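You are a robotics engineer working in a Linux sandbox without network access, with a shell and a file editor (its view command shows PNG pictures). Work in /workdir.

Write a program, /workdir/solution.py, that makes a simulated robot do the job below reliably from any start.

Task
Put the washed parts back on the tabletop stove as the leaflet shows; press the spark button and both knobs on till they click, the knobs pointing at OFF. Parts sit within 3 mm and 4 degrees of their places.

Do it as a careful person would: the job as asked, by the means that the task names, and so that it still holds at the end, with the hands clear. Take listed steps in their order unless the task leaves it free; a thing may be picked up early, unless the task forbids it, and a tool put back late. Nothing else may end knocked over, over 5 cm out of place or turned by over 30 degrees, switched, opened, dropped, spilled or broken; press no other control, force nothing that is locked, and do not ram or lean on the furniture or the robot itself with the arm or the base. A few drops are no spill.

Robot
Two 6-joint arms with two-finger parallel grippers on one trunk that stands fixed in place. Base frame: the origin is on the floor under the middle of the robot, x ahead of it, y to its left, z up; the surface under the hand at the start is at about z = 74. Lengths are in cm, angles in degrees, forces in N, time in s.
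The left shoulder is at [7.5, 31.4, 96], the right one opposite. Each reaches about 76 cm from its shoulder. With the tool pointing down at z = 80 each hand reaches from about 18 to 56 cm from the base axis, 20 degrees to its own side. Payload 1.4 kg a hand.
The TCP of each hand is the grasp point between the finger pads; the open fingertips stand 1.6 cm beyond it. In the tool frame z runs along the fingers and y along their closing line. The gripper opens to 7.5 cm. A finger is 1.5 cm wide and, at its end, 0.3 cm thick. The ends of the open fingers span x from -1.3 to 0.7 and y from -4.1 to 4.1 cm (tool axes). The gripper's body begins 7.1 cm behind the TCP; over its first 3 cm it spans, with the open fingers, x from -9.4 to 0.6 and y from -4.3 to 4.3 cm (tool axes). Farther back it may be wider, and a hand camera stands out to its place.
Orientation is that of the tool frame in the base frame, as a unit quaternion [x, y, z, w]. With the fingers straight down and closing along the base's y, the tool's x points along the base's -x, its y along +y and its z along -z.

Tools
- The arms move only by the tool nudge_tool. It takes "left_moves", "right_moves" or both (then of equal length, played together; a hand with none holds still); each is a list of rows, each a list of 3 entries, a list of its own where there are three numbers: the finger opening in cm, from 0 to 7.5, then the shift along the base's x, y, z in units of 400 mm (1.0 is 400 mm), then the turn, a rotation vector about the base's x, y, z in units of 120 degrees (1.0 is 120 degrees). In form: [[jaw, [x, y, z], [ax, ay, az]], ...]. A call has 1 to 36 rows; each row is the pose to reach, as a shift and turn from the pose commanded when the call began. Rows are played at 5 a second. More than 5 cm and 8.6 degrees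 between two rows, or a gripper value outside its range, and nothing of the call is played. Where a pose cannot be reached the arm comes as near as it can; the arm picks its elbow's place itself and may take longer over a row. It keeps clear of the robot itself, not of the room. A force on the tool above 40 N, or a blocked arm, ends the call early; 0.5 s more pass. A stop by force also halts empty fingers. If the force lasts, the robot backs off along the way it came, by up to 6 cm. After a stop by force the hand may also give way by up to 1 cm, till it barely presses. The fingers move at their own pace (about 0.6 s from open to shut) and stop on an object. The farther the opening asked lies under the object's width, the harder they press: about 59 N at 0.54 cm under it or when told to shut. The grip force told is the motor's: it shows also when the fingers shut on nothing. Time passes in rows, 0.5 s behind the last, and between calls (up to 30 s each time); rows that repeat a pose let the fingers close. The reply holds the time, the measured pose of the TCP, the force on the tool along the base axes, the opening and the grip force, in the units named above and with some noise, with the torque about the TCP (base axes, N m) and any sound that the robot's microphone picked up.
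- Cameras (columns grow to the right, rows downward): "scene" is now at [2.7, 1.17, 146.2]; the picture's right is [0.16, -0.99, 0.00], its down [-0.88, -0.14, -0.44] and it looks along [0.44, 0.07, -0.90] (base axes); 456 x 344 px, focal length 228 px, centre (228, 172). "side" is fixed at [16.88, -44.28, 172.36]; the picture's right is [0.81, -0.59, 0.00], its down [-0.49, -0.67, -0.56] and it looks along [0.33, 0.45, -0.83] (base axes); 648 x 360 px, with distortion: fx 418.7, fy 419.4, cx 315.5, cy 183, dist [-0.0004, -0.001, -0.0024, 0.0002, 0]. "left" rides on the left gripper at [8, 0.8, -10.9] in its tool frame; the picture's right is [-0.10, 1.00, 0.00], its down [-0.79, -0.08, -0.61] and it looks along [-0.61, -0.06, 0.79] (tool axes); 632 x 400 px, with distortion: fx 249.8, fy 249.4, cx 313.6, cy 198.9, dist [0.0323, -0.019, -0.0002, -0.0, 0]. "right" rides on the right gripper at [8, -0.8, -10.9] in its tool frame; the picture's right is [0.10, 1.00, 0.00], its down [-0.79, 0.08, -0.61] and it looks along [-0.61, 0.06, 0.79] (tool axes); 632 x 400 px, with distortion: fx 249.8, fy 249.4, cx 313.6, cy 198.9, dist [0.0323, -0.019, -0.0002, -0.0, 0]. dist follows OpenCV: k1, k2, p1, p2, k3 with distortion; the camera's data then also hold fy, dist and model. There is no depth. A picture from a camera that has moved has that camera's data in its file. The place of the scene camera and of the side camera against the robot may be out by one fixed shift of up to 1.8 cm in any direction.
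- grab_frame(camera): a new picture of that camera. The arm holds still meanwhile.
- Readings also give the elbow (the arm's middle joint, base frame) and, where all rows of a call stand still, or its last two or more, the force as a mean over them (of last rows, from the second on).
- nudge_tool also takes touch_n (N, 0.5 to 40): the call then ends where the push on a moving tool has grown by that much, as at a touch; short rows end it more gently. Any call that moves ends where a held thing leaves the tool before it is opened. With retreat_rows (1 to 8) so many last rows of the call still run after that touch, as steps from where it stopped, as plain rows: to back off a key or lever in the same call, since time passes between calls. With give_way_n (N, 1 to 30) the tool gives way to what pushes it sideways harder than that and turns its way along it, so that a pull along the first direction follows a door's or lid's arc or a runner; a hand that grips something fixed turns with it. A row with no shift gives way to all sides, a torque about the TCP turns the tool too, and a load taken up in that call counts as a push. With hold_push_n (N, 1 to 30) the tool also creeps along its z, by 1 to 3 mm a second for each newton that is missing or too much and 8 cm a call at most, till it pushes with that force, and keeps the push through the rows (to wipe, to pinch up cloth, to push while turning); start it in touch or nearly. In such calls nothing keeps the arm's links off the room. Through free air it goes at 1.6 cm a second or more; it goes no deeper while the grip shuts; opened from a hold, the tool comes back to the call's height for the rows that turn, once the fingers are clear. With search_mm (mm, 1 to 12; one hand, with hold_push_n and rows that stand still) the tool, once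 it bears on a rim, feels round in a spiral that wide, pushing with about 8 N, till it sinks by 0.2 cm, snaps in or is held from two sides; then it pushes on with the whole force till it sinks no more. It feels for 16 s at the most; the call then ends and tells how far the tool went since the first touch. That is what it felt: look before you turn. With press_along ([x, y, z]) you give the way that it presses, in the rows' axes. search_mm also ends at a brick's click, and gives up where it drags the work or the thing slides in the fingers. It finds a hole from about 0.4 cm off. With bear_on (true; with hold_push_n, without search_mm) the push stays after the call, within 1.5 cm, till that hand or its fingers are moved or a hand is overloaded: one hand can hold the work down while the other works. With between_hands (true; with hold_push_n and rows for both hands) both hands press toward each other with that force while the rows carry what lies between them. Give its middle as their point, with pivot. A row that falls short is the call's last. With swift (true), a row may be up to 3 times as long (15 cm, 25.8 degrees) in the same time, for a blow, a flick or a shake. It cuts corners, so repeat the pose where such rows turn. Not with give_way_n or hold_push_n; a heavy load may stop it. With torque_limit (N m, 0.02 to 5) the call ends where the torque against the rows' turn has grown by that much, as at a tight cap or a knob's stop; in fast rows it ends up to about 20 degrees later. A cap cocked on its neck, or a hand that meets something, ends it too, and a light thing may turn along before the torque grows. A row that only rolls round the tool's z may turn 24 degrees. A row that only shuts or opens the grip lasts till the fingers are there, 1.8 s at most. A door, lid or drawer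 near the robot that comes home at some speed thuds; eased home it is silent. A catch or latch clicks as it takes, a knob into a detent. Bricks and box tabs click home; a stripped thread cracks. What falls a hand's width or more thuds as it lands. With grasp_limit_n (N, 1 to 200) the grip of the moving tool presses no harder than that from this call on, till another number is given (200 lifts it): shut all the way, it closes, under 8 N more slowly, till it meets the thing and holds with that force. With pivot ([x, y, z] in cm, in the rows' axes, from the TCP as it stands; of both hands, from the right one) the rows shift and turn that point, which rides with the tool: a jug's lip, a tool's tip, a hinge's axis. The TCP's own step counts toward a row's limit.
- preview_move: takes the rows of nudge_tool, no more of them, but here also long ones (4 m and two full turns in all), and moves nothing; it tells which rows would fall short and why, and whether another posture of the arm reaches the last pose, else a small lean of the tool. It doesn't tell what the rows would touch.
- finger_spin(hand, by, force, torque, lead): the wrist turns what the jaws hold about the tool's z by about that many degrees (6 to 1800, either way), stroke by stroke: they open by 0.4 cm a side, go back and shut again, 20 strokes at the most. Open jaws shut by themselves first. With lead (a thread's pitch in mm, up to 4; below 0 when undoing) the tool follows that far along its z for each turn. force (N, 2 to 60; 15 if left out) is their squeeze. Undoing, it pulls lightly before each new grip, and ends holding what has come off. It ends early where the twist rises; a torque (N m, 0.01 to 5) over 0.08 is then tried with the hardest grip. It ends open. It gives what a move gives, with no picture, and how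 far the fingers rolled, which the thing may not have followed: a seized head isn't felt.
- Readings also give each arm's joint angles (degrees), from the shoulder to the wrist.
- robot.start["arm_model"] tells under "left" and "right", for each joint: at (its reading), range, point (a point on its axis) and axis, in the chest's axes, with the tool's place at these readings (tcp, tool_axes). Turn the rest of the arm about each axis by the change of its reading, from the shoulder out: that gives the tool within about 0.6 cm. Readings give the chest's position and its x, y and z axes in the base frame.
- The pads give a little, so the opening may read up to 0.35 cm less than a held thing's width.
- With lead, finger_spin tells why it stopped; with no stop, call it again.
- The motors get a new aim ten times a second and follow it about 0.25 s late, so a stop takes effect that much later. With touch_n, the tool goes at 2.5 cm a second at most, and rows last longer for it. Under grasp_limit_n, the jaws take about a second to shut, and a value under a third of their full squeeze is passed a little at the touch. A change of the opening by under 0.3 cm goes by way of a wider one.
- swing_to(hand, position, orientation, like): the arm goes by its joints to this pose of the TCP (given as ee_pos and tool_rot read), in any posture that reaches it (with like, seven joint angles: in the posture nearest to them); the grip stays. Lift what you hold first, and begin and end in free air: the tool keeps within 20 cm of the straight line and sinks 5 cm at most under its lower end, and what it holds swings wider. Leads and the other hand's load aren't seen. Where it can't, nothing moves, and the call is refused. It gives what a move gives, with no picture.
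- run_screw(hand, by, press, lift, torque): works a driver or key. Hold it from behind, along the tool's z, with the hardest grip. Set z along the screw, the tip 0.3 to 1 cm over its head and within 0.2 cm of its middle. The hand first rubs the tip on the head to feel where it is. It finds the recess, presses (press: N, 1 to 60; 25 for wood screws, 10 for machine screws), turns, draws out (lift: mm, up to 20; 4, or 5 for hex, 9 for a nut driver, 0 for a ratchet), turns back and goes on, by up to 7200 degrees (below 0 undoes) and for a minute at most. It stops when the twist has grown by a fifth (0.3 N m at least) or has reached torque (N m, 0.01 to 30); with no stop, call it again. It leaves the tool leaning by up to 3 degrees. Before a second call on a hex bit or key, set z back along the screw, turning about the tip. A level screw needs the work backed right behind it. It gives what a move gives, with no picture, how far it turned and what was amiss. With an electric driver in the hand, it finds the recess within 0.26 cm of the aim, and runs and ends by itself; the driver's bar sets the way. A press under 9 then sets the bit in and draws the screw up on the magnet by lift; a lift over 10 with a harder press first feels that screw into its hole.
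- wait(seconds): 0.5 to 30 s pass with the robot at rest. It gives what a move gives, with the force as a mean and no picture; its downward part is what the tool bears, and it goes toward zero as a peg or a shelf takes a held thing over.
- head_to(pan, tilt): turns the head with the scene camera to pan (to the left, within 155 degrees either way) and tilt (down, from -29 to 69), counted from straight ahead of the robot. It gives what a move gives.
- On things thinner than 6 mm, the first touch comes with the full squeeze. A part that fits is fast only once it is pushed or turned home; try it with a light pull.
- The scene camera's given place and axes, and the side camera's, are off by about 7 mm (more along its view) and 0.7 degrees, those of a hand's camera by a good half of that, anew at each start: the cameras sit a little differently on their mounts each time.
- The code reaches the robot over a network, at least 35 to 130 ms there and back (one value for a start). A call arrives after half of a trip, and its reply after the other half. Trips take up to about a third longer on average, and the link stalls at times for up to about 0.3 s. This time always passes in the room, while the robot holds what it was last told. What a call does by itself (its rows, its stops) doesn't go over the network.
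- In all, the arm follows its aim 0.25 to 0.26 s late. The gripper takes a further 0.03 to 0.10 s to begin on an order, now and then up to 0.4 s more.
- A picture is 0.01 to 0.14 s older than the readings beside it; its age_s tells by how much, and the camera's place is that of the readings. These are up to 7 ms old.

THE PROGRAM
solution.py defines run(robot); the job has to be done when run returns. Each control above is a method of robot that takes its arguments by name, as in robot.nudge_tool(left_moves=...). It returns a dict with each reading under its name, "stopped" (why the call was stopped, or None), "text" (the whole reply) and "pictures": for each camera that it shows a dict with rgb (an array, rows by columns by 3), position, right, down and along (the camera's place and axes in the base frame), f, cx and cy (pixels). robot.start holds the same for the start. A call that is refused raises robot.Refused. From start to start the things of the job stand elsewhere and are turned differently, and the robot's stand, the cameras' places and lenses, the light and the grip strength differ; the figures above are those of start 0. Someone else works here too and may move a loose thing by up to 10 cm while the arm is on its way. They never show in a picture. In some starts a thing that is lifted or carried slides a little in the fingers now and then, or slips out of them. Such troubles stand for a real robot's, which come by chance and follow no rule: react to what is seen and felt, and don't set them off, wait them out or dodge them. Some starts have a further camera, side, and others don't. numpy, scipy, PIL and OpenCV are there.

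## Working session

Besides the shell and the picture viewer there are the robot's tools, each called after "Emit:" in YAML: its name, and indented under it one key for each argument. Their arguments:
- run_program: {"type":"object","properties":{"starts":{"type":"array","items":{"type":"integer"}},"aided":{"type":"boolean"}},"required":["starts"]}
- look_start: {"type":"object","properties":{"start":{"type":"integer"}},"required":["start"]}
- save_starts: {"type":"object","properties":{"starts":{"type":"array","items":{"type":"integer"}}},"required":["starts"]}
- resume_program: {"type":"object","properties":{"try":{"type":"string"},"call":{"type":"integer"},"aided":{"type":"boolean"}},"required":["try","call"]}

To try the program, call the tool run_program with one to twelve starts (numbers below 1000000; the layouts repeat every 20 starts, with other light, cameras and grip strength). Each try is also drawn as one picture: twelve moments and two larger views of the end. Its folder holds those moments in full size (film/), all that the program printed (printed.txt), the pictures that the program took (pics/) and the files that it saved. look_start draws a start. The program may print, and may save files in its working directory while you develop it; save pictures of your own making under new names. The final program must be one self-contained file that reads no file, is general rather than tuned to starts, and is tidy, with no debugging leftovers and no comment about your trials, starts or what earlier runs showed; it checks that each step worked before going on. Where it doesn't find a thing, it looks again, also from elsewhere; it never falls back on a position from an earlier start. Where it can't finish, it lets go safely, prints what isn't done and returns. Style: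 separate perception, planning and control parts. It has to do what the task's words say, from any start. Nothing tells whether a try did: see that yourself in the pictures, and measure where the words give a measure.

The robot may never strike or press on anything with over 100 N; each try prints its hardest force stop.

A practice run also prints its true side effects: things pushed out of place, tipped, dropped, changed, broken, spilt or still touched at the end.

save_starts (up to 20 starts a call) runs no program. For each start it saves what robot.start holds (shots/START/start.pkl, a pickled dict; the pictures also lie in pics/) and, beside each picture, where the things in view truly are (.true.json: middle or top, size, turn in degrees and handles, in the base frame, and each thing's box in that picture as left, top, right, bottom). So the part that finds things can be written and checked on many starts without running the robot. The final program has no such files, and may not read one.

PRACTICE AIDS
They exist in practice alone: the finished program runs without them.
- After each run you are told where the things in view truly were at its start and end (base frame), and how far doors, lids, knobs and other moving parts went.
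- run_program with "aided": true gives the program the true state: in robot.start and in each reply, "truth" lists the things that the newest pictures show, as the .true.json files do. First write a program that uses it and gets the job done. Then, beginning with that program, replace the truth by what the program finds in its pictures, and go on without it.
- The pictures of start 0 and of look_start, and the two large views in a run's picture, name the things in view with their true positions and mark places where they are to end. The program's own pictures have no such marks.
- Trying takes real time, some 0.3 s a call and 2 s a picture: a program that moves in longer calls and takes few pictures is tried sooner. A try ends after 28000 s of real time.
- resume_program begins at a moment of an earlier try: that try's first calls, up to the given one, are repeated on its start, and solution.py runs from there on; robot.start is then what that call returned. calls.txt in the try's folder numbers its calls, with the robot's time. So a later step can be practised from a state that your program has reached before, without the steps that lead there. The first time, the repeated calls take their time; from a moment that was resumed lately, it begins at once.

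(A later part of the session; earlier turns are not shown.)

```bash
cd /workdir && cat src/g_planning.py
```

```text
# ======================================================================================
# Planning: grips, viewpoints and routes
# ======================================================================================

HOVER = 5.5          # a hand comes straight down from this height over its work
RELAY_COST = 2.2     # of setting a part down on the way to take it anew


class Relief:
    """The height of whatever stands around, on a grid."""

    CELL, CORNER, CELLS = 0.2, np.array([-10.0, -95.0]), np.array([600, 950])

    def __init__(self, bodies):
        self.height = np.full(self.CELLS, TABLE, np.float32)
        for points in (carry(T, shape.cloud) for shape, T in bodies):
            np.maximum.at(self.height, self.cells(points), points[:, 2].astype(np.float32))
        self.widened = {}

    def cells(self, points):
        return tuple(np.clip(((points[..., i] - self.CORNER[i]) / self.CELL).astype(np.int32), 0, self.CELLS[i] - 1)
                     for i in (0, 1))

    def under(self, points, margin):
        """The greatest height within the margin around each point."""
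        if margin not in self.widened:
            size = 2 * round(margin / self.CELL) + 1
            disc = cv2.getStructuringElement(cv2.MORPH_ELLIPSE, (size, size))
            self.widened[margin] = cv2.dilate(self.height, disc)
        return self.widened[margin][self.cells(points)]

    def shortfall(self, tools, cloud, margin):
        """How far each tool pose must rise to keep the points of the cloud clear."""
        points, room = cloud
        tools, points = tools.astype(np.float32), points.astype(np.float32)
        placed = points @ tools[..., :3, :3].swapaxes(-1, -2) + tools[..., None, :3, 3]
        return (self.under(placed, margin) + room - placed[..., 2]).max(-1)


def strain(hand, tools):
    """How awkward each pose is for the arm; infinite where it is out of reach."""
    posture = Posture(hand.name, hand.error.reading_for(tools))
    cost = (0.4 * (posture.joints[..., 5] / 90) ** 2 + (np.maximum(12 - posture.leeway, 0) / 10) ** 2
            + (np.maximum(2.5 - posture.slack, 0) / 1.5) ** 2)
    for T in hand.balked:
        cost += 1.3 * np.exp(-(np.linalg.norm((tools - T) * [8, 8, 8, 1], axis=(-2, -1)) / 7) ** 2)
    return np.where(posture.possible(2.5, 0.65), cost, np.inf)


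def stance_cost(hand, relief, tools, opening, easy_lean):
    """The cost of working at each pose with the fingers open, coming straight down to it."""
    cost = strain(hand, tools) + (np.degrees(np.arccos(np.clip(-tools[..., 2, 2], -1, 1))) / easy_lean) ** 2
    left = np.isfinite(cost)
    if left.any():
        cloud, line_of_sight = gripper_cloud(hand.name, opening), np.linspace((2, 0, -1.3), hand.mount[:3, 3], 14)
        cost[left] += (0.7 * strain(hand, raised(tools[left], HOVER))
                       + np.where(relief.shortfall(tools[left], cloud, 0.4) > 0, np.inf, 0)
                       + 0.5 * np.clip(relief.shortfall(tools[left], cloud, 1.2), 0, 1)
                       + 4 * np.clip(relief.shortfall(tools[left], (line_of_sight, 0.3), 0.2), 0, 1))
    return cost


def stances(hand, relief, kind, T, easy_lean, twists=(0,), near=None):
    """For each grip on a part at T: its least cost, and the part's frame turned to suit it."""
    grips, weakness = kind.grips
    frames = T @ kind.turns(twists)
    tools = frames @ grips[:, None]
    cost = (stance_cost(hand, relief, tools, kind.opening, easy_lean) + weakness[:, None]
            + np.resize(twists, len(frames)) ** 2 / 150)
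    if near is not None:
        cost += np.linalg.norm(tools[..., :3, :3] - near[:3, :3], axis=(-2, -1))
    return cost.min(1), frames[cost.argmin(1)]


@dataclass
class Move:
    """One carry of a part: `turn @ grip` is the tool in the part's frame, `goal @ grip` in the room."""
    cost: float
    hand: Hand
    part: Part
    turn: np.ndarray
    grip: np.ndarray
    goal: np.ndarray
    place: Place = None          # that the part is fitted to at the goal
    catch: Part = None           # or another part that it rakes in from the goal,
    stroke: np.ndarray = None    # by this shift; with neither, it is only set down there

    @property
    def pick(self):
        return self.part.pose @ self.turn @ self.grip


def best_move(hands, part, picks, drops):
    """The cheapest carry, from each hand's stances at both of its ends."""
    moves = []
    for hand, (pick_cost, frames), (drop_cost, goals) in zip(hands, picks, drops):
        i = (pick_cost + drop_cost).argmin()
        moves.append(Move(pick_cost[i] + drop_cost[i], hand, part, inverse(part.pose) @ frames[i],
                          part.kind.grips[0][i], goals[i]))
    return min(moves, key=lambda move: move.cost)


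def free_spots(scene, part):
    """Level places on the stove's front and on the boards where the part can be set down."""
    radius = part.kind.radius
    spots = list(carry(scene.stove, grid([-7.5], [-14.5, -4.75, 4.75, 14.5], [0]))) if radius < 3 else []
    for board in scene.boards:
        points = carry(board, grid(*(steps(-half, half, 4.0) for half in BOARD_HALF - radius - 0.5), [0]))
        spots += list(points[(np.abs(carry(inverse(scene.stove), points)[:, :2]) > STOVE_HALF + radius + 2).any(1)])
    return [spot for spot in spots if all(np.hypot(*(spot - p.pose[:3, 3])[:2]) > radius + p.kind.radius + 1.2
                                          for p in scene.parts if p is not part)]


def plan_move(scene, hands, part, place):
    """The next carry on the part's way to its place: straight there, or to where it is taken anew."""
    kind, goal = part.kind, scene.goal(place)
    relief = Relief(scene.obstacles(part))
    picks = [stances(hand, relief, kind, part.pose, 35, kind.twists) for hand in hands]
    drops = [stances(hand, relief, kind, goal, 22) for hand in hands]
    best = best_move(hands, part, picks, drops)
    best.place = place
    least = RELAY_COST + sum(min(cost.min() for cost, _ in end) for end in (picks, drops))
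    if best.cost <= least or not np.isfinite(least):
        return best
    spots = sorted(free_spots(scene, part), key=lambda spot: np.linalg.norm(spot - part.pose[:3, 3])
                   + 1.5 * np.linalg.norm(spot - goal[:3, 3]))
    for tried, spot in enumerate(spots):
        if best.cost < least + 0.15 * tried:
            break
        for yaw in np.arange(0, kind.period or 1, 30):
            relays = [stances(hand, relief, kind, upright(*spot, yaw), 50) for hand in hands]
            move = best_move(hands, part, picks, relays)
            move.cost += RELAY_COST + best_move(hands, part, relays, drops).cost
            best = min(best, move, key=lambda m: m.cost)
    return best


def easier_spots(scene, hand, part):
    """Shifts along the ground that bring a part to where the hand can take it, each with its cost."""
    kind, relief = part.kind, Relief(scene.obstacles(part))
    outline, inward = carry(part.pose, circle(kind.radius, 0)), unit(SHOULDER[hand.name] - part.pose[:3, 3])
    for length, way in product((*range(2, 10), *range(10, 25, 2)), circle(1, 0, 48)):
        swept = outline + np.outer(steps(1.5, length, 0.7), way)[:, None]
        if way @ inward > -0.3 and (relief.under(swept, 0.0) < part.pose[2, 3] + 0.4).all():
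            costs, _ = stances(hand, relief, kind, shifted(part.pose, length * way), 35)
            yield costs.min() + 0.1 * length, length * way


def rake_strokes(part, shift, before, after):
    """Ways to shift a part with a tilted pan support: its first poses, their strokes and their costs.

    The lowest stretch of the hoop starts just behind the part, or inside the rim of a pan. The part
    goes midway between the stroke and the direction that the hoop faces.
    """
    skew, tilt, spin, aside = grid(range(-40, 41, 10), range(10, 91, 10), range(0, 90, 15), range(-2, 3)).T
    heading = np.degrees(np.arctan2(shift[1], shift[0]))
    facing, tilted, spun = (from_rotvec(np.outer(np.radians(angles), axis))
                            for angles, axis in ((heading + skew / 2, UP), (-tilt, (0, 1, 0)), (spin, UP)))
    ahead = part.kind.radius - 2.8 if part.kind is PAN else -part.kind.radius - 1.3
    lowest = np.c_[np.full(len(aside), ahead), aside, np.full(len(aside), 0.9)]
    offsets = dot(facing, (lowest - tilted @ (-HOOP_RADIUS, 0, 0.27))[:, None])
    frames = pose(facing @ tilted @ spun, part.pose[:3, 3] + offsets)
    strokes = from_rotvec(np.outer(np.radians(-skew / 2), UP)) @ (shift + 1.5 * unit(shift))
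    drift = np.linalg.norm(shift) * np.sin(np.radians(skew / 2))
    cost = (skew / 30) ** 2 + (aside / 2.5) ** 2 + ((aside - drift) / 2.5) ** 2
    for margin, penalty in ((0.4, np.inf), (0.8, 2.0), (1.2, 0.8)):
        shortfalls = [(after if share else before).shortfall(shifted(frames, share * strokes),
                                                             (SUPPORT.shape.cloud[::4], 0.1), margin)
                      for share in steps(0, 1, 0.125)]
        cost += np.where(np.max(shortfalls, 0) > 0, penalty, 0)
    return [(frames[i], strokes[i], cost[i]) for i in np.argsort(cost)[:150] if np.isfinite(cost[i])]


def plan_rake(scene, hands, part):
    """How to rake a part that cannot be taken where it lies to a better spot, with a loose pan support."""
    hand = min(hands, key=lambda hand: np.linalg.norm(SHOULDER[hand.name] - part.pose[:3, 3]))
    spots = sorted((spot for spot in easier_spots(scene, hand, part) if np.isfinite(spot[0])), key=lambda s: s[0])
    moves = []
    for rake in [support for support in scene.loose(SUPPORT) if support is not part]:
        before, after = Relief(scene.obstacles(rake)), Relief(scene.obstacles(rake, part))
        picks = stances(hand, before, SUPPORT, rake.pose, 60)
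        for tried, (spot_cost, shift) in enumerate(spots[:40] if np.isfinite(picks[0].min()) else ()):
            if moves and tried >= 8:
                break
            for frame, stroke, cost in rake_strokes(part, shift, before, after):
                move = best_move([hand], rake, [picks], [stances(hand, before, SUPPORT, frame, 60)])
                tools = shifted(move.goal, np.outer(steps(0.25, 1, 0.25), stroke)) @ move.grip
                move.cost += spot_cost + cost + stance_cost(hand, after, tools, SUPPORT.opening, 60).max()
                if np.isfinite(move.cost):
                    moves.append(replace(move, catch=part, stroke=stroke))
    if not moves:
        raise Doubt(part, f'the {part.kind.name} is out of reach')
    return min(moves, key=lambda move: move.cost)


def adjust_move(scene, move):
    """The same carry, planned anew for where the part and the hand are now."""
    hand, part = move.hand, move.part
    relief = Relief(scene.obstacles(part))
    picks = stances(hand, relief, part.kind, part.pose, 35, part.kind.twists, hand.tool)
    adjusted = best_move([hand], part, [picks], [stances(hand, relief, part.kind, move.goal, 22 if move.place else 50)])
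    return replace(move, cost=adjusted.cost, turn=adjusted.turn, grip=adjusted.grip, goal=adjusted.goal)


def drop_frame(scene, hand, goal):
    """The goal's frame, turned to suit the way in which the hand holds its part."""
    kind = hand.part.kind
    relief = Relief(scene.obstacles(hand.part))
    for lift in (0.0, 0.15, 0.3, 0.5):
        frames = raised(goal, lift) @ kind.turns()
        cost = stance_cost(hand, relief, frames @ inverse(hand.hold), kind.opening, 50)
        if np.isfinite(cost.min()):
            return frames[cost.argmin()]
    return None


def spare_goal(scene, hand, near):
    """The free place nearest to a point where the hand can set its part down."""
    for spot in sorted(free_spots(scene, hand.part), key=lambda spot: np.linalg.norm(spot - near))[:20]:
        for yaw in np.arange(0, hand.part.kind.period or 1, 30):
            goal = upright(*spot, yaw_of(hand.tool @ hand.hold) + yaw)
            if drop_frame(scene, hand, goal) is not None:
                return goal
    raise Mishap(f'there is no room to set the {hand.part.kind.name} down')


def landing(scene, hand):
    """The nearest tool pose that lets the held part, however it hangs, touch down on a free place."""
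    kind, relief = hand.part.kind, Relief(scene.obstacles(hand.part))
    for spot in sorted(free_spots(scene, hand.part), key=lambda spot: np.linalg.norm(spot - hand.tool[:3, 3])):
        for yaw in (0, 45, -45, 90, -90):
            tool = pose(turn(2, yaw) @ hand.tool[:3, :3])
            load = carry(tool @ hand.hold, kind.shape.cloud)
            tool = shifted(tool, spot - [*load[:, :2].mean(0), load[:, 2].min()])
            tool = raised(tool, max(relief.shortfall(tool, gripper_cloud(hand.name, kind.opening), 0.4), 0))
            if tool[2, 3] < spot[2] + 2 * kind.radius + 2 and np.isfinite(strain(hand, raised(tool, [0, 3]))).all():
                return tool
    raise Mishap(f'there is no room to let the {kind.name} go')


def misfit(part, goal):
    """How far a part is from a goal: to the side, upward, and by its greatest angle."""
    local = inverse(goal) @ part.pose
    yaw = abs(wrap(yaw_of(local), part.kind.period)) if part.kind.period else 0.0
    return np.hypot(*local[:2, 3]), local[2, 3], max(lean_of(local), yaw)


def viewpoint(scene, hand, target, distance, avoid=()):
    """The cost and the pose of a clear look at a point, from other sides than the cameras in `avoid`."""
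    relief, cloud = Relief(scene.obstacles()), gripper_cloud(hand.name, FULL_OPENING)
    rotations = np.array([pointing(yaw, tilt) for yaw in range(0, 360, 15) for tilt in range(-15, 46, 5)])
    sight = rotations @ turn(1, -18)[:, 2]
    ranges = distance * np.array([1.0, 1.2, 1.5])[:, None]
    cameras = target - ranges[..., None] * sight
    tools = pose(rotations, cameras - rotations @ hand.mount[:3, 3])
    ray = target - sight[:, None] * np.arange(4.0, 16.0)[:, None]
    cost = (strain(hand, tools) + np.interp(-sight[:, 2], (0.4, 0.6, 1), (6, 1.2, 0)) + 3 * (ranges / distance - 1)
            + 3 * (relief.under(ray, 0.4) > ray[..., 2]).any(1)
            + 0.15 * np.linalg.norm(rotations - hand.tool[:3, :3], axis=(1, 2))
            + np.where(relief.shortfall(tools, cloud, 1.6) > -1.5, np.inf, 0))
    for camera in avoid:
        cost += 3 * np.exp(-np.linalg.norm(cameras - camera[:3, 3], axis=-1) / (0.4 * distance))
    best = np.unravel_index(cost.argmin(), cost.shape)
    return cost[best], tools[best]


def sight_quality(hand, relief, cameras, points):
    """From 0 to 1: how well the hand's camera at each pose shows each point of a level surface."""
    ray = points - cameras[:, None, :3, 3]
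    distance = np.linalg.norm(ray, axis=-1)
    quality = np.minimum(34 / distance, 1) ** 2 * np.clip((-ray[..., 2] / distance - 0.45) / 0.3, 0, 1)
    back = (points + 0.8 * UP)[:, None] - (ray / distance[..., None])[:, :, None] * np.c_[[2.0, 4.5, 7.0, 12.0]]
    return quality * hand.window(ray @ cameras[:, :3, :3]) * (relief.under(back, 0.4) < back[..., 2]).all(-1)


def survey_pose(scene, hand, coverage):
    """The pose from which the hand sees most of what needs a look, and the worth of that look."""
    relief, side = Relief(scene.fixtures()), 1 if hand.name == 'left' else -1
    spots = grid(steps(22, 62, 8), scene.stove[1, 3] + side * steps(0, 48, 8), [88.0, 95.0])
    rotations = np.array([pointing(yaw, tilt) for yaw in range(-90, 91, 30) for tilt in (-15, 0, 15, 30)])
    tools = pose(rotations[:, None], spots).reshape(-1, 4, 4)
    tools = tools[strain(hand, tools) < 1]
    cameras = tools @ hand.mount
    worth = sight_quality(hand, relief, cameras, coverage.tiles) @ coverage.need
    for camera in coverage.cameras:
        worth *= 1 - 0.8 * np.exp(-np.linalg.norm(cameras[:, :3, 3] - camera[:3, 3], axis=1) / 8)
    worth /= 1 + 0.1 * np.linalg.norm(tools[:, :3, :3] - hand.tool[:3, :3], axis=(1, 2))
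    relief, cloud = Relief(scene.obstacles()), gripper_cloud(hand.name, FULL_OPENING)
    for i in np.argsort(-worth):
        if relief.shortfall(tools[i], cloud, 1.6) < -2:
            return worth[i], tools[i]
    return 0.0, None


def between(start, end, shares):
    """Poses on the straight way from one pose to another."""
    return displaced(start, np.outer(shares, displacement(end, start)))


def stride(start, end):
    """The length of a step between poses, a turn of 3 degrees counting as 1 cm."""
    step = displacement(end, start)
    return max(np.linalg.norm(step[3:]), np.degrees(np.linalg.norm(step[:3])) / 3)


def paced(hand, readings):
    """Rows through these poses, with more of them where a step is long or the elbow is nearly straight.

    A nearly straight arm strays from its readings when the elbow turns fast.
    """
    poses = [hand.aim, *readings]
    elbow = np.minimum(Posture(hand.name, np.array(poses)).joints[:, 2], 35)
    counts = [int(max(stride(a, b) / 2.5, abs(change))) + 1 for a, b, change in zip(poses, readings, np.diff(elbow))]
    return np.concatenate([between(a, b, np.arange(1, n + 1) / n) for a, b, n in zip(poses, readings, counts)])


def sweep(hand, start, end, pull, lean):
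    """Poses from start to end, drawn towards the shoulder and leaning outward on the way."""
    def heading(T):
        out = Posture(hand.name, T).out
        bearing = np.degrees(np.arctan2(out[1], out[0]))
        return bearing + wrap(np.degrees(np.arctan2(-T[0, 1], T[1, 1])) - bearing)

    first, last = heading(start), heading(end)
    shares = steps(0, 1, 1 / (stride(start, end) + abs(last - first) / 3 + 2 * abs(pull) + lean / 2 + 1))
    unturned = [pose(turn(2, -yaw) @ T[:3, :3], T[:3, 3]) for yaw, T in ((first, start), (last, end))]
    tools = displaced(between(*unturned, shares), np.outer(np.radians(first + shares * (last - first)), np.eye(6)[2]))
    out, bulge = Posture(hand.name, tools).out, np.minimum(4 * np.minimum(shares, 1 - shares), 1)[:, None]
    return displaced(tools, bulge * np.c_[np.radians(lean) * np.cross(out, UP), -pull * out])


def outline_in_transit(hand, caution):
    """Points on the gripper and its load, and the room to keep under each; a load may slide and droop."""
    points, room = gripper_cloud(hand.name, round(hand.width * 2 + 0.5) / 2)
    if hand.part:
        load = carry(hand.hold, hand.part.kind.shape.cloud[::3])
        droop = 0.3 * caution * np.linalg.norm(load, axis=1)
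        points, room = np.vstack([points, load]), np.r_[room, 0.1 + droop]
    return points, room + 1.2 + 0.8 * caution


def route(scene, hand, end):
    """Stretches of poses that take the hand and its load to `end`: up, across and down."""
    start, relief = hand.tool, Relief(scene.obstacles(hand.part))
    detours = grid([0, 3, 6, 10, 15, -5, -10], [0, 10, 20], [1.0, 0.5, 0.0]).tolist()
    for pull, lean, caution in sorted(detours, key=lambda d: abs(d[0]) + d[1] / 2 - 25 * d[2]):
        tools = sweep(hand, start, end, pull, lean)
        cloud = outline_in_transit(hand, caution * min(gap_between(start, end) / 6, 1))
        z = tools[:, 2, 3] + np.maximum(relief.shortfall(tools, cloud, 1.6), 0)
        z = np.minimum(np.maximum.accumulate(z), np.maximum.accumulate(z[::-1])[::-1])
        tools[:, 2, 3] = (z - 1.2 * np.abs(np.subtract.outer(*[np.arange(len(z))] * 2))).max(1)
        legs = [between(start, tools[0], steps(0, 1, 0.2)), tools, between(tools[-1], end, steps(0, 1, 0.2))]
        way = np.concatenate(legs)
        way = way[np.linalg.norm(way - start, axis=(1, 2)) > 2]
        if not len(way) or Posture(hand.name, hand.error.reading_for(way)).possible(0.5, 0.3 * caution + 0.05).all():
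            return legs
    raise Mishap(f'the {hand.name} arm has no free way')
```

```bash
cd /workdir && cat src/i_job.py
```

```text
# ======================================================================================
# The job: looking round, handling one part, and the whole sequence
# ======================================================================================

class Lookout:
    """Finds the things, and finds them again when they have moved."""

    HEAD_TURNS = ((7, 60), (-8, 56), (22, 56), (7, 68), (7, 48))
    SURE = 1.3    # the merit of a sighting that needs no second look

    def __init__(self, driver):
        self.driver, self.scene = driver, driver.scene
        self.coverage, self.head_turn, self.stove_from_head = None, None, None

    def find_fixtures(self):
        scene = self.scene
        for head_turn in self.HEAD_TURNS:
            view = self.driver.overlook(*head_turn)
            stove = find_stove(view)
            if stove is None:
                continue
            boards, leaflets = find_boards(view, stove), find_leaflets(view, stove)
            if scene.stove is None or len(boards + leaflets) > len(scene.boards + scene.leaflets):
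                scene.stove, scene.boards, scene.leaflets = stove, boards, leaflets
                self.head_turn, self.stove_from_head = head_turn, stove
            if len(scene.boards + scene.leaflets) == 3:
                break
        if scene.stove is None:
            raise Mishap('the stove was not found')
        self.coverage = Coverage(scene.stove)

    def check_stove(self):
        """Follow the stove if the head sees that it has moved."""
        stove = find_stove(self.driver.overlook(*self.head_turn))
        if stove is not None and stride(stove, self.stove_from_head) > 1.0:
            self.scene.move_stove(stove @ inverse(self.stove_from_head))
            self.stove_from_head = stove

    def get_bearings(self, hand):
        """Learn how the hand and its camera sit, from looks at the stove from several sides."""
        side, cameras = 1 if hand.name == 'left' else -1, []
        for target, distance in (((-2, 4 * side, 0), 30), ((-6, 0, 0), 20), ((-4, 9 * side, 0), 20)):
            _, tool = viewpoint(self.scene, hand, carry(self.scene.stove, target), distance, cameras)
            cameras.append(self.look_from(hand, tool, KINDS, calibrate=True).camera)

    def look_from(self, hand, tool, kinds, calibrate=False):
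        hand.jaw = FULL_OPENING
        self.driver.travel(hand, tool)
        view = self.driver.look(hand, calibrate)
        self.take_in(hand, view, kinds)
        return view

    def take_in(self, hand, view, kinds):
        """Search a picture for parts of these kinds."""
        quality = sight_quality(hand, Relief(self.scene.fixtures()), view.camera[None], self.coverage.tiles)[0]
        if quality.max() > 0.15:
            find_parts(view, self.scene, kinds, self.coverage.tiles[quality > 0.15])
        self.coverage.note(view.camera, quality)

    def look_close(self, point, kinds):
        """Look at a point with the hand that sees it best, from a side that is new."""
        options = [(*viewpoint(self.scene, hand, point, 20, self.coverage.cameras[-3:]), hand)
                   for hand in self.driver.hands]
        cost, tool, hand = min(options, key=lambda option: option[0] + (option[2] is not self.driver.active))
        if not np.isfinite(cost):
            raise Mishap('there is no place to look from')
        return self.look_from(hand, tool, kinds)

    def seek(self, least, hands=None):
        """Look for the missing parts as long as a look is worth this much."""
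        while self.scene.missing():
            options = [(*survey_pose(self.scene, hand, self.coverage), hand) for hand in hands or self.driver.hands]
            worth, tool, hand = max(options, key=lambda option: option[0] * (1 + (option[2] is self.driver.active)))
            if worth < least:
                break
            self.look_from(hand, tool, KINDS)

    def lose(self, part, points, radius):
        """Forget a part, which may now lie within the radius of one of the points."""
        self.scene.parts.remove(part)
        self.coverage.expect(points, radius)

    def check_neighbours(self, hand, view, part):
        """Make sure that the other loose parts in a picture are still where they were."""
        for other in [p for p in self.scene.parts if p is not part and not p.place]:
            if has_gone(view, other, self.scene.obstacles(other)):
                self.lose(other, other.pose[:3, 3], 11)
                self.take_in(hand, view, self.scene.missing())

    def part_for(self, place):
        """The loose part that is to go to the place, looked for all over if need be."""
        scene, goal = self.scene, self.scene.goal(place)
        self.seek(1.5)
        doubted = []
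        for _ in range(7):
            if not scene.loose(place.kind):
                self.seek(0.3)
            if not scene.loose(place.kind):
                self.coverage = Coverage(scene.stove)
                continue
            part = min(scene.loose(place.kind), key=lambda p: gap_between(p.pose, goal))
            part.checked |= any(gap_between(part.pose, T) < 3 for T in doubted)
            if part.merit >= self.SURE or part.checked:
                return part
            doubted.append(part.pose)
            self.lose(part, part.pose[:3, 3], 4)
            self.look_close(part.pose[:3, 3], KINDS)
        raise NotFound(f'no {place.kind.name} was found')


class Fitter:
    """Takes parts up and puts them down."""

    def __init__(self, driver, lookout):
        self.driver, self.lookout, self.scene = driver, lookout, driver.scene

    def sight(self, hand, part, fresh):
        """Measure the part that the hand is about to take."""
        view, kind = self.driver.look(hand), part.kind
        doubt = kind.doubt(0.2, 0.1) if fresh else kind.doubt(0.7, (0.5, 0.5, 0.2))
        if not self.scene.track(part, view, doubt, kind.doubt(3, (0.8, 0.8, 0.1)), fresh):
            self.lookout.lose(part, part.pose[:3, 3], 11)
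            self.lookout.take_in(hand, view, KINDS)
            raise Mishap(f'the {kind.name} is not where it was')
        return view

    def pick(self, move):
        driver, hand, part, kind = self.driver, move.hand, move.part, move.part.kind
        hand.jaw = kind.opening
        driver.travel(hand, raised(move.pick, HOVER))
        view = self.sight(hand, part, fresh=False)
        if kind is KNOB and not has_spot(view, kind, part.pose, []):
            raise Doubt(part, 'the knob points another way')
        self.lookout.check_neighbours(hand, view, part)
        move = adjust_move(self.scene, move)
        if not np.isfinite(move.cost):
            raise Mishap(f'the {kind.name} cannot be taken as planned')
        driver.travel(hand, raised(move.pick, kind.height - kind.tips[0] + 0.8))
        self.sight(hand, part, fresh=True)
        driver.glide(hand, move.pick, 0.5, touch_n=10)
        self.sight(hand, part, fresh=True)
        if stride(hand.tool, move.pick) > 0.8:
            raise Mishap(f'the fingers did not get round the {kind.name}')
        if stride(hand.tool, move.pick) > 0.2:
            driver.settle(hand, move.pick)
        part.pose = part.pose @ move.turn
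        hold = inverse(hand.tool) @ part.pose
        driver.set_jaws(hand, 0.0)
        if not max(kind.width - 0.8, 0.85 * kind.width - 0.2) < hand.width < kind.width + 0.4:
            driver.set_jaws(hand, kind.opening)
            raise Doubt(part, f'the fingers did not shut on the {kind.name}')
        hand.part, hand.hold = part, hold
        driver.rise(hand, 2.5)
        self.check_hold(hand, 2.0, (0.08, 0.25, 0.08), fresh=False)

    def check_hold(self, hand, turn_deg=0.3, shift_cm=0.03, fresh=True):
        if not hand.measure_hold(self.driver.look(hand), self.scene, turn_deg, shift_cm, fresh):
            raise Mishap(f'the {hand.part.kind.name} is not seen in the fingers')

    def bring(self, hand, goal, height):
        """Carry the held part over a goal; gives the goal's frame, turned to suit the grip."""
        for _ in range(3):
            frame = drop_frame(self.scene, hand, goal)
            if frame is None:
                break
            self.driver.travel(hand, raised(frame, height) @ inverse(hand.hold))
            self.check_hold(hand, 0.7, 0.05, fresh=False)
            if stride(hand.part.pose, raised(frame, height)) < 1.2:
                return frame
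        raise Mishap(f'the {hand.part.kind.name} cannot be put down as it is held')

    def line_up(self, hand, frame):
        """Bring the held part to a nearby pose, by sight."""
        for _ in range(3):
            self.driver.glide(hand, raised(frame, 0.2) @ inverse(hand.hold), 1.0)
            self.check_hold(hand)
            if stride(hand.part.pose, raised(frame, 0.2)) < 0.45:
                break
        self.driver.settle(hand, frame @ inverse(hand.hold))

    def height_over(self, hand, frame):
        """How far the held part is seen to stand above a pose; infinite if it is off to the side."""
        self.check_hold(hand, 0.5, 0.04)
        aside, above, _ = misfit(hand.part, frame)
        return above if aside < 0.8 else np.inf

    def seat(self, hand, frame, place, feel):
        """One try at getting the held part home, by feel if so asked; tells whether it went there."""
        driver = self.driver
        self.line_up(hand, raised(frame, place.depth + 0.4))
        driver.sounds.clear()
        driver.glide(hand, raised(frame, -0.1) @ inverse(hand.hold), 0.3, touch_n=8)
        above = self.height_over(hand, frame)
        for _ in range(3):
            if not place.stop < above < np.inf:
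                break
            if feel:
                driver.press(hand, 8, search_mm=6)
            else:
                driver.press(hand, 4, np.clip(4 * level(frame - hand.part.pose), -0.6, 0.6))
            before, above = above, self.height_over(hand, frame)
            if above > before - 0.1 and (feel or gap_between(hand.part.pose, frame) < 0.1):
                break
        if above > place.stop:
            driver.rise(hand, 1.2)
            self.check_hold(hand, 1.0, 0.05)
            return False
        if place.clicks:
            for force in (8, 14, 22):
                if not driver.clicked():
                    driver.press(hand, force)
            driver.glide(hand, frame @ inverse(hand.hold))
        return driver.clicked() or not place.clicks

    def centre(self, hand, frame):
        """Bring a seated part to the middle of the play that it has, just clear of the bottom."""
        for _ in range(3):
            if gap_between(hand.part.pose, frame) < 0.1:
                break
            self.driver.settle(hand, raised(frame, 0.15) @ inverse(hand.hold), tolerance=0.08)
            self.check_hold(hand, 0.5, 0.04)

    def release(self, hand, frame):
        """Let go of the part and draw back; tells whether it is then seen there."""
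        part, hand.part = hand.part, None
        part.pose, part.covariance = frame, part.kind.doubt(1.3, 0.12)
        self.driver.set_jaws(hand, part.kind.opening)
        self.driver.rise(hand, HOVER)
        return self.gauge(part, self.driver.look(hand))

    def gauge(self, part, view):
        """Measure a part that has been put down; tells whether the picture shows it."""
        return self.scene.track(part, view, part.kind.doubt(0.7, 0.1), part.kind.doubt(6, 0.6), fresh=False)

    def set_down(self, hand, goal):
        frame = self.bring(hand, goal, 2.0)
        self.driver.glide(hand, raised(frame, -0.1) @ inverse(hand.hold), 0.4, touch_n=8)
        self.release(hand, frame)

    def rake(self, move):
        """Draw a part in with the held pan support, put the support away and find the part again."""
        driver, hand, part = self.driver, move.hand, move.catch
        if part in self.scene.parts:
            first = self.bring(hand, move.goal, HOVER)
            self.line_up(hand, raised(first, 2.5))
            self.line_up(hand, first)
            self.lookout.lose(part, part.pose[:3, 3] + np.outer([0, 0.5, 1, 1], move.stroke), 4)
            driver.glide(hand, shifted(first, move.stroke) @ inverse(hand.hold), 0.4, touch_n=12)
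            driver.rise(hand, HOVER)
        self.set_down(hand, spare_goal(self.scene, hand, SHOULDER[hand.name]))
        self.lookout.look_close(part.pose[:3, 3] + move.stroke, KINDS)

    def let_go(self, hand):
        """Lower a part that cannot be put down squarely till it touches, and leave it there."""
        tool = landing(self.scene, hand)
        self.driver.travel(hand, raised(tool, 3))
        self.driver.glide(hand, tool, 0.4, touch_n=8)
        self.forget(hand, (hand.tool @ hand.hold)[:3, 3])
        self.driver.rise(hand, HOVER)

    def forget(self, hand, points):
        """Open the fingers; the part that they held now lies near one of the points."""
        part, hand.part = hand.part, None
        self.lookout.lose(part, points, 8)
        self.driver.set_jaws(hand, part.kind.opening)

    def install(self, hand, place):
        part, goal = hand.part, self.scene.goal(place)
        self.scene.approached = place
        frame = self.bring(hand, self.scene.entry(place), HOVER)
        if not hand.sees_stove:
            raise StoveLost('the stove is not where it was')
        onward = unit(level(part.pose - hand.tool @ hand.mount))    # told least well by a picture
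        if not any(self.seat(hand, shifted(frame, offset * onward), place, feel)
                   for offset, feel in ((0, False), (0, False), (0.3, False), (-0.3, False), (0, True))):
            raise Mishap(f'the {place.name} does not go home')
        frame = shifted(frame, (goal - frame)[:3, 3])
        if part.kind in (PAN, SUPPORT):
            self.centre(hand, frame)
        seen = self.release(hand, frame)
        self.verify(part, place, seen)

    def verify(self, part, place, seen):
        """Count the part as fitted if it sits in the place; a doubt is settled from other sides."""
        part.place, self.scene.approached = None, place
        for further_looks in (2, 1, 0):
            aside, above, angle = misfit(part, self.scene.goal(place))
            if seen and aside < 0.22 and abs(above) < 0.25 and angle < 3.0:
                part.place, self.scene.approached = place, None
                return
            if further_looks:
                seen = self.gauge(part, self.lookout.look_close(part.pose[:3, 3], ()))
        if not seen:
            self.lookout.lose(part, part.pose[:3, 3], 6)
        raise Mishap(f'the {place.name} does not sit right')


class Job:
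    ATTEMPTS = 14    # carries and failed tries for one place

    def __init__(self, robot):
        self.scene = Scene()
        self.driver = Driver(robot, self.scene)
        self.lookout = Lookout(self.driver)
        self.fitter = Fitter(self.driver, self.lookout)

    def survey(self):
        for hand in self.driver.hands:
            hand.calibrate(self.driver.picture(hand.name))
            self.driver.glide(hand, PARKED[hand.name], 2.4)
        self.lookout.find_fixtures()
        for hand in reversed(self.driver.hands):
            self.persist(self.lookout.get_bearings, hand)
            self.persist(self.lookout.seek, 5.0, [hand])

    def persist(self, step, *arguments):
        """Take a step, and take it again after a mishap; tells whether it worked."""
        for _ in range(3):
            try:
                step(*arguments)
                return True
            except Mishap as mishap:
                self.recover(mishap)
        return False

    def recover(self, mishap):
        """Take note of a lost part, and bring the hand up into free air."""
        print(f'{mishap}; trying again')
        driver, hand = self.driver, self.driver.active
        hand.balked.append(hand.tool)
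        try:
            if isinstance(mishap, Doubt):
                mishap.part.merit, mishap.part.checked = 0.0, False
            if isinstance(mishap, Slip):
                self.fitter.forget(hand, np.array(driver.trail[-10:]) + hand.tool[:3, :3] @ hand.hold[:3, 3])
            driver.rise(hand, np.clip(STOVE_TOP + 9 - hand.tool[2, 3], 0.5, 4))
            if isinstance(mishap, StoveLost):
                driver.park(hand)
                self.lookout.check_stove()
        except Slip as slip:
            self.recover(slip)
        except Mishap as further:
            print(further)

    def fill(self, place):
        """Bring a part to the place, by way of other spots if need be; tells whether the job can go on."""
        scene, fitter, move = self.scene, self.fitter, None
        failures, installs = 0, 0    # since the part was taken up, and since the stove was looked over
        for hand in self.driver.hands:
            hand.balked.clear()
        for _ in range(self.ATTEMPTS):
            if scene.open_places()[:1] != [place]:
                break
            try:
                if not self.driver.active.part:
                    move, failures = plan_move(scene, self.driver.hands, self.lookout.part_for(place), place), 0
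                    if not np.isfinite(move.cost):
                        move = plan_rake(scene, self.driver.hands, move.part)
                    fitter.pick(move)
                if failures >= 4:
                    fitter.let_go(move.hand)
                elif failures >= 2 or installs >= 2:
                    fitter.set_down(move.hand, spare_goal(scene, move.hand, move.hand.tool[:3, 3]))
                    installs = 0
                    self.inspect()
                elif move.catch:
                    fitter.rake(move)
                elif not move.place:
                    fitter.set_down(move.hand, move.goal)
                else:
                    installs += 1
                    fitter.install(move.hand, place)
            except NotFound as mishap:
                print(mishap)
                break
            except Mishap as mishap:
                failures += 1
                self.recover(mishap)
        return scene.open_places()[:1] != [place]

    def inspect(self):
        """Look the stove over; the place of a part that has been disturbed is open again."""
        scene = self.scene
        for side in (1, -1):
            view = self.lookout.look_close(carry(scene.stove, (-2, side * 5, 0)), ())
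            for part in [p for p in scene.parts if p.place and not scene.covered(p.place)]:
                if part.place.local[1, 3] * side >= 0:
                    self.fitter.verify(part, part.place, self.fitter.gauge(part, view))

    def assemble(self):
        """Fill the places in the leaflet's order, till none is open even after a last look."""
        for _ in range(2 * len(PLACES)):
            if not self.scene.open_places() or not self.fill(self.scene.open_places()[0]):
                break
            if not self.scene.open_places():
                self.persist(self.inspect)

    def withdraw(self):
        """Set down whatever is still held, and move the hand clear."""
        hand = self.driver.active
        if hand.part and not self.persist(lambda: hand.part and self.fitter.let_go(hand)):
            self.driver.glide(hand, raised(hand.tool, TABLE - hand.tool[2, 3]), 0.4, touch_n=8)
            self.fitter.forget(hand, hand.tool[:3, 3])
        self.persist(self.driver.park, hand)


def run(robot):
    job = Job(robot)
    try:
        job.survey()
    except Mishap as mishap:
        print(mishap)
    else:
        job.assemble()
        job.withdraw()
    undone = [place.name for place in job.scene.open_places()]
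    print(f'Not done: {", ".join(undone)}.' if undone else 'All parts are in their places.')
```

```bash
cd /workdir && cat src/h_control.py && cat dev/r9.py
```

```text
# ======================================================================================
# Control: moving the arms
# ======================================================================================

PARKED = {'left': pose(pointing(0), (25, 48, 99)), 'right': pose(pointing(0), (25, -48, 99))}


class Driver:
    """Moves the hands to true poses and keeps what is known of them up to date."""

    ROWS = 20    # in one call

    def __init__(self, robot, scene):
        self.robot, self.scene = robot, scene
        self.hands = [Hand(name, robot.start, self.picture(name)) for name in HANDS]
        self.active = self.hands[0]
        self.trail = []     # where the tool has been since it last showed its load
        self.sounds = []

    def picture(self, camera):
        return self.robot.grab_frame(camera=camera)['pictures'][camera]

    def play(self, hand, readings, **guards):
        """Run through poses as the arm reads them; tells whether it came to their end."""
        readings = paced(hand, readings)
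        for first in range(0, len(readings), self.ROWS):
            batch = readings[first:first + self.ROWS]
            moves = [displacement(T, hand.aim) for T in batch]
            rows = [[hand.jaw, (move[3:] / 40).tolist(), (np.degrees(move[:3]) / 120).tolist()] for move in moves]
            try:
                reply = self.robot.nudge_tool(**{f'{hand.name}_moves': rows}, **guards)
            except self.robot.Refused as refusal:
                raise Mishap(f'a move was refused: {refusal}') from None
            for each in self.hands:
                each.note(reply)
            self.sounds.append(str(reply.get('heard')))
            led, lag = reply['stopped'] or 'hold_push_n' in guards, stride(batch[-1], hand.error.reading)
            hand.aim = between(batch[-1], hand.error.reading, [1.0 if led else 0.35 / max(lag, 1)])[0]
            reached = np.argmin([stride(T, hand.error.reading) for T in batch])
            self.trail = self.trail[-4:] + [T[:3, 3] for T in batch[:reached + 1]]
            if hand.part and (hand.width < 0.25 * hand.part.kind.width or 'left the tool' in str(reply['stopped'])):
                raise Slip(f'the {hand.part.kind.name} has slipped from the fingers')
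            if reply['stopped'] or lag > 3:
                return False
        return True

    def glide(self, hand, end, pace=2.0, **guards):
        """Go straight to a pose, `pace` cm a row."""
        start, end = hand.aim, hand.error.reading_for(end)
        return self.play(hand, between(start, end, steps(0, 1, pace / (stride(start, end) + 1e-3))[1:]), **guards)

    def settle(self, hand, end, tolerance=0.12, **guards):
        """Go to a nearby pose, and go on correcting till the arm has truly come there."""
        for _ in range(4):
            if stride(hand.tool, end) < tolerance or not self.glide(hand, end, **guards):
                break

    def travel(self, hand, end):
        """Go to a pose by a free way, with the other hand out of it."""
        if hand is not self.active:
            self.park(self.active)
            self.active = hand
        rows = []
        for leg in route(self.scene, hand, end):
            way = np.r_[0, np.cumsum([stride(a, b) for a, b in zip(leg, leg[1:])])]
            if way[-1] > 0.2:
                at = np.interp(steps(0, way[-1], 2.4)[1:], way, np.arange(len(leg)) * (1 - 1e-9))
                rows += rows[-1:] + [between(leg[int(i)], leg[int(i) + 1], [i % 1])[0] for i in at]
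        if not self.play(hand, hand.error.reading_for(np.array(rows or [end]))) or stride(hand.tool, end) > 1.5:
            hand.balked.append(end)
            raise Mishap(f'the {hand.name} hand did not get through')

    def park(self, hand):
        if stride(hand.tool, PARKED[hand.name]) > 5:
            self.travel(hand, PARKED[hand.name])

    def set_jaws(self, hand, opening):
        hand.jaw = opening
        self.play(hand, [hand.aim] * 3)

    def press(self, hand, force, slide=(0, 0, 0), **search):
        """Push straight down, and meanwhile slide sideways by so much."""
        readings = shifted(hand.aim, np.outer([0, 0, 0.33, 0.67, 1, 1, 1], slide))
        self.play(hand, readings, hold_push_n=force, press_along=[0, 0, -1], **search)

    def rise(self, hand, height):
        """Go up as far as the arm can, and a little inward if it is too straight for that."""
        lift, pull = grid(steps(height, 0, 0.5), steps(0, 2, 0.1)).T
        ends = shifted(hand.tool, np.outer(lift, UP) - np.outer(pull, Posture(hand.name, hand.tool).out))
        possible = Posture(hand.name, hand.error.reading_for(ends)).possible(0.5, 0.4)
        if possible.any():
            self.glide(hand, ends[possible][(lift - 3 * pull)[possible].argmax()], 1.3)

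    def clicked(self):
        return any(word in sound for sound in self.sounds for word in ('snap', 'click'))

    def look(self, hand, calibrate=False):
        """A picture from the hand, which also corrects what is known of its pose."""
        picture = self.picture(hand.name)
        if calibrate:
            hand.calibrate(picture)
        view = hand.view(picture)
        hand.sees_stove = hand.locate(view, self.scene)
        return view

    def overlook(self, pan, tilt):
        """A picture from the head."""
        self.robot.head_to(pan=pan, tilt=tilt)
        return View(self.picture('scene'))
exec(open('/workdir/dev/r6.py').read().split('if __name')[0])
import pickle,time
n=pickle.load(open('runs/018_start50/log.pkl','rb'))[153]['note']
G=upright(50.05,8,80.6)@inverse(n['stove']); LF=inverse(G@n['leaflets'][0])
def sdf3(P):
    q=np.abs(carry(LF,P)+[0,0,.15])-[15,21.5,.15]
    lf=np.linalg.norm(np.maximum(q,0),axis=-1)+np.minimum(q.max(-1),0)
    q=np.stack([np.hypot(P[...,0]-54.0,P[...,1]+1.5)-7.2,P[...,2]-82.0],-1)
    pan=np.linalg.norm(np.maximum(q,0),axis=-1)+np.minimum(q.max(-1),0)
    q=np.abs(P-[50.05,8,74.])-(np.array([13,19,6.6])-.89)
    st=np.linalg.norm(np.maximum(q,0),axis=-1)+np.minimum(q.max(-1),0)-.89
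    q=np.abs(carry(B,P))-[17.5,13.5,.6]
    return np.minimum.reduce([lf,pan,st,np.linalg.norm(np.maximum(q,0),axis=-1)+np.minimum(q.max(-1),0)+.7])
cl=gripper_cloud('right',0.5)[0]; sp=SUPPORT.shape.cloud[::4]; grips=SUPPORT.grips[0]
tilts=np.array([*range(-20, 45, 5), 45, 47.5, 50, 52.5, 55, 60, 65]).repeat(2)
rows=[]
for th in (-60,-75,-90):
 for dth in (0,15,30):
  d=turn(2,th)[:,0]; dn=turn(2,th+dth)[:,0]
  for tau in (20,35,50,60,70,80,90,-90,-75):
    for lat in (-2.5,-1.25,0,1.25):
      for phi in range(0,90,15):
        R=turn(2,th+dth)@turn(1,-tau)@turn(2,phi)
        ring=carry(pose(R),circle(6.36,.27,72)); low=ring[ring[:,2].argmin()]
        F=pose(R,C+[0,0,.8]-3.4*dn+lat*np.cross(dn,UP)-low)
        way=[shifted(F,s*d) for s in (0,3,6,9,11)]
        c1=min(sdf3(carry(f,sp)).min() for f in way)
        if c1<.3: continue
        T=(F@SUPPORT.turns())@grips[:,None]; T=T.reshape(-1,4,4)
        P=Posture('right',E.reading_for(T)); P2=Posture('right',E.reading_for(shifted(T,11*d)))
        for i in np.flatnonzero((P.slack>.7)&(P.leeway>5)&(P2.slack>.7)&(P2.leeway>5)):
            Q=carry(T[i],cl); c2=min(min(sdf3(Q+s*d).min(),Q[:,2].min()-74) for s in (0,5,11))
            rows.append((min(c1,c2),c1,c2,P.slack[i],P.leeway[i],th,dth,tau,lat,phi,tilts[i//4],(i//4)%2,*P.joints[i][3:],*T[i][:3,3]))
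rows=np.array(rows); np.set_printoptions(linewidth=200,suppress=True)
print(len(rows))
for th in (-60,-75,-90):
  for dth in (0,15,30):
    r=rows[(rows[:,5]==th)&(rows[:,6]==dth)]
    for x in r[np.argsort(-(r[:,0]+.05*np.minimum(r[:,3],4)+.1*np.minimum(r[:,2],3)))[:3]]: print(x.round(1))
```

```bash
cd /workdir && (OMP_NUM_THREADS=1 timeout 550 python dev/r10.py 1 4 > /tmp/a.txt 2>&1 &  OMP_NUM_THREADS=1 timeout 550 python dev/r10.py 2 3 72 -10 > /tmp/b.txt 2>&1; wait; sleep 1; cat /tmp/a.txt /tmp/b.txt)
```

```text
direct inf right [ -0.  -10.5   0. ] 18s cost 11.1 tilt 50 face -60 pick 45 lean 54 slack 2.8 [ 33.  67.  52.  16.  63. -42.] [64.7 -3.3 83.8] [70.5 -3.3 79.6]
    clear [1.0, 1.0, 1.0, 0.8, 0.4] [2.0, 2.4, 3.7]
    route ok 95.9
direct inf right [ -0.  -10.5   0. ] 12s cost 12.2 tilt 60 face -60 pick 48 lean 60 slack 3.4 [ 35.  69.  55.  -1.  53. -53.] [64.1 -2.2 83.8] [70.2 -2.7 80.2]
    clear [0.9, 0.9, 0.9, 1.2, 0.8] [1.4, 1.4, 2.1]
    route ok 96.4
direct inf right [ -0.  -10.5   0. ] 13s cost 12.1 tilt 60 face -60 pick 48 lean 60 slack 3.3 [ 38.  67.  55.   2.  58. -54.] [64.1 -1.9 83.8] [70.2 -2.4 80.2]
    clear [0.9, 0.9, 0.9, 1.3, 0.9] [1.4, 1.4, 2.0]
    route ok 96.4
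direct inf right [ -0.  -11.5   0. ] 16s cost 11.5 tilt 60 face -60 pick 45 lean 59 slack 2.7 [ 38.  69.  51.   6.  55. -46.] [64.1 -2.2 83.8] [70.2 -2.8 80.2]
    clear [0.9, 0.9, 0.9, 1.1, 0.6] [1.4, 1.4, 2.3]
    route ok 96.4
direct inf the small burner head is out of reach
direct inf the small burner head is out of reach
direct inf the small burner head is out of reach
```

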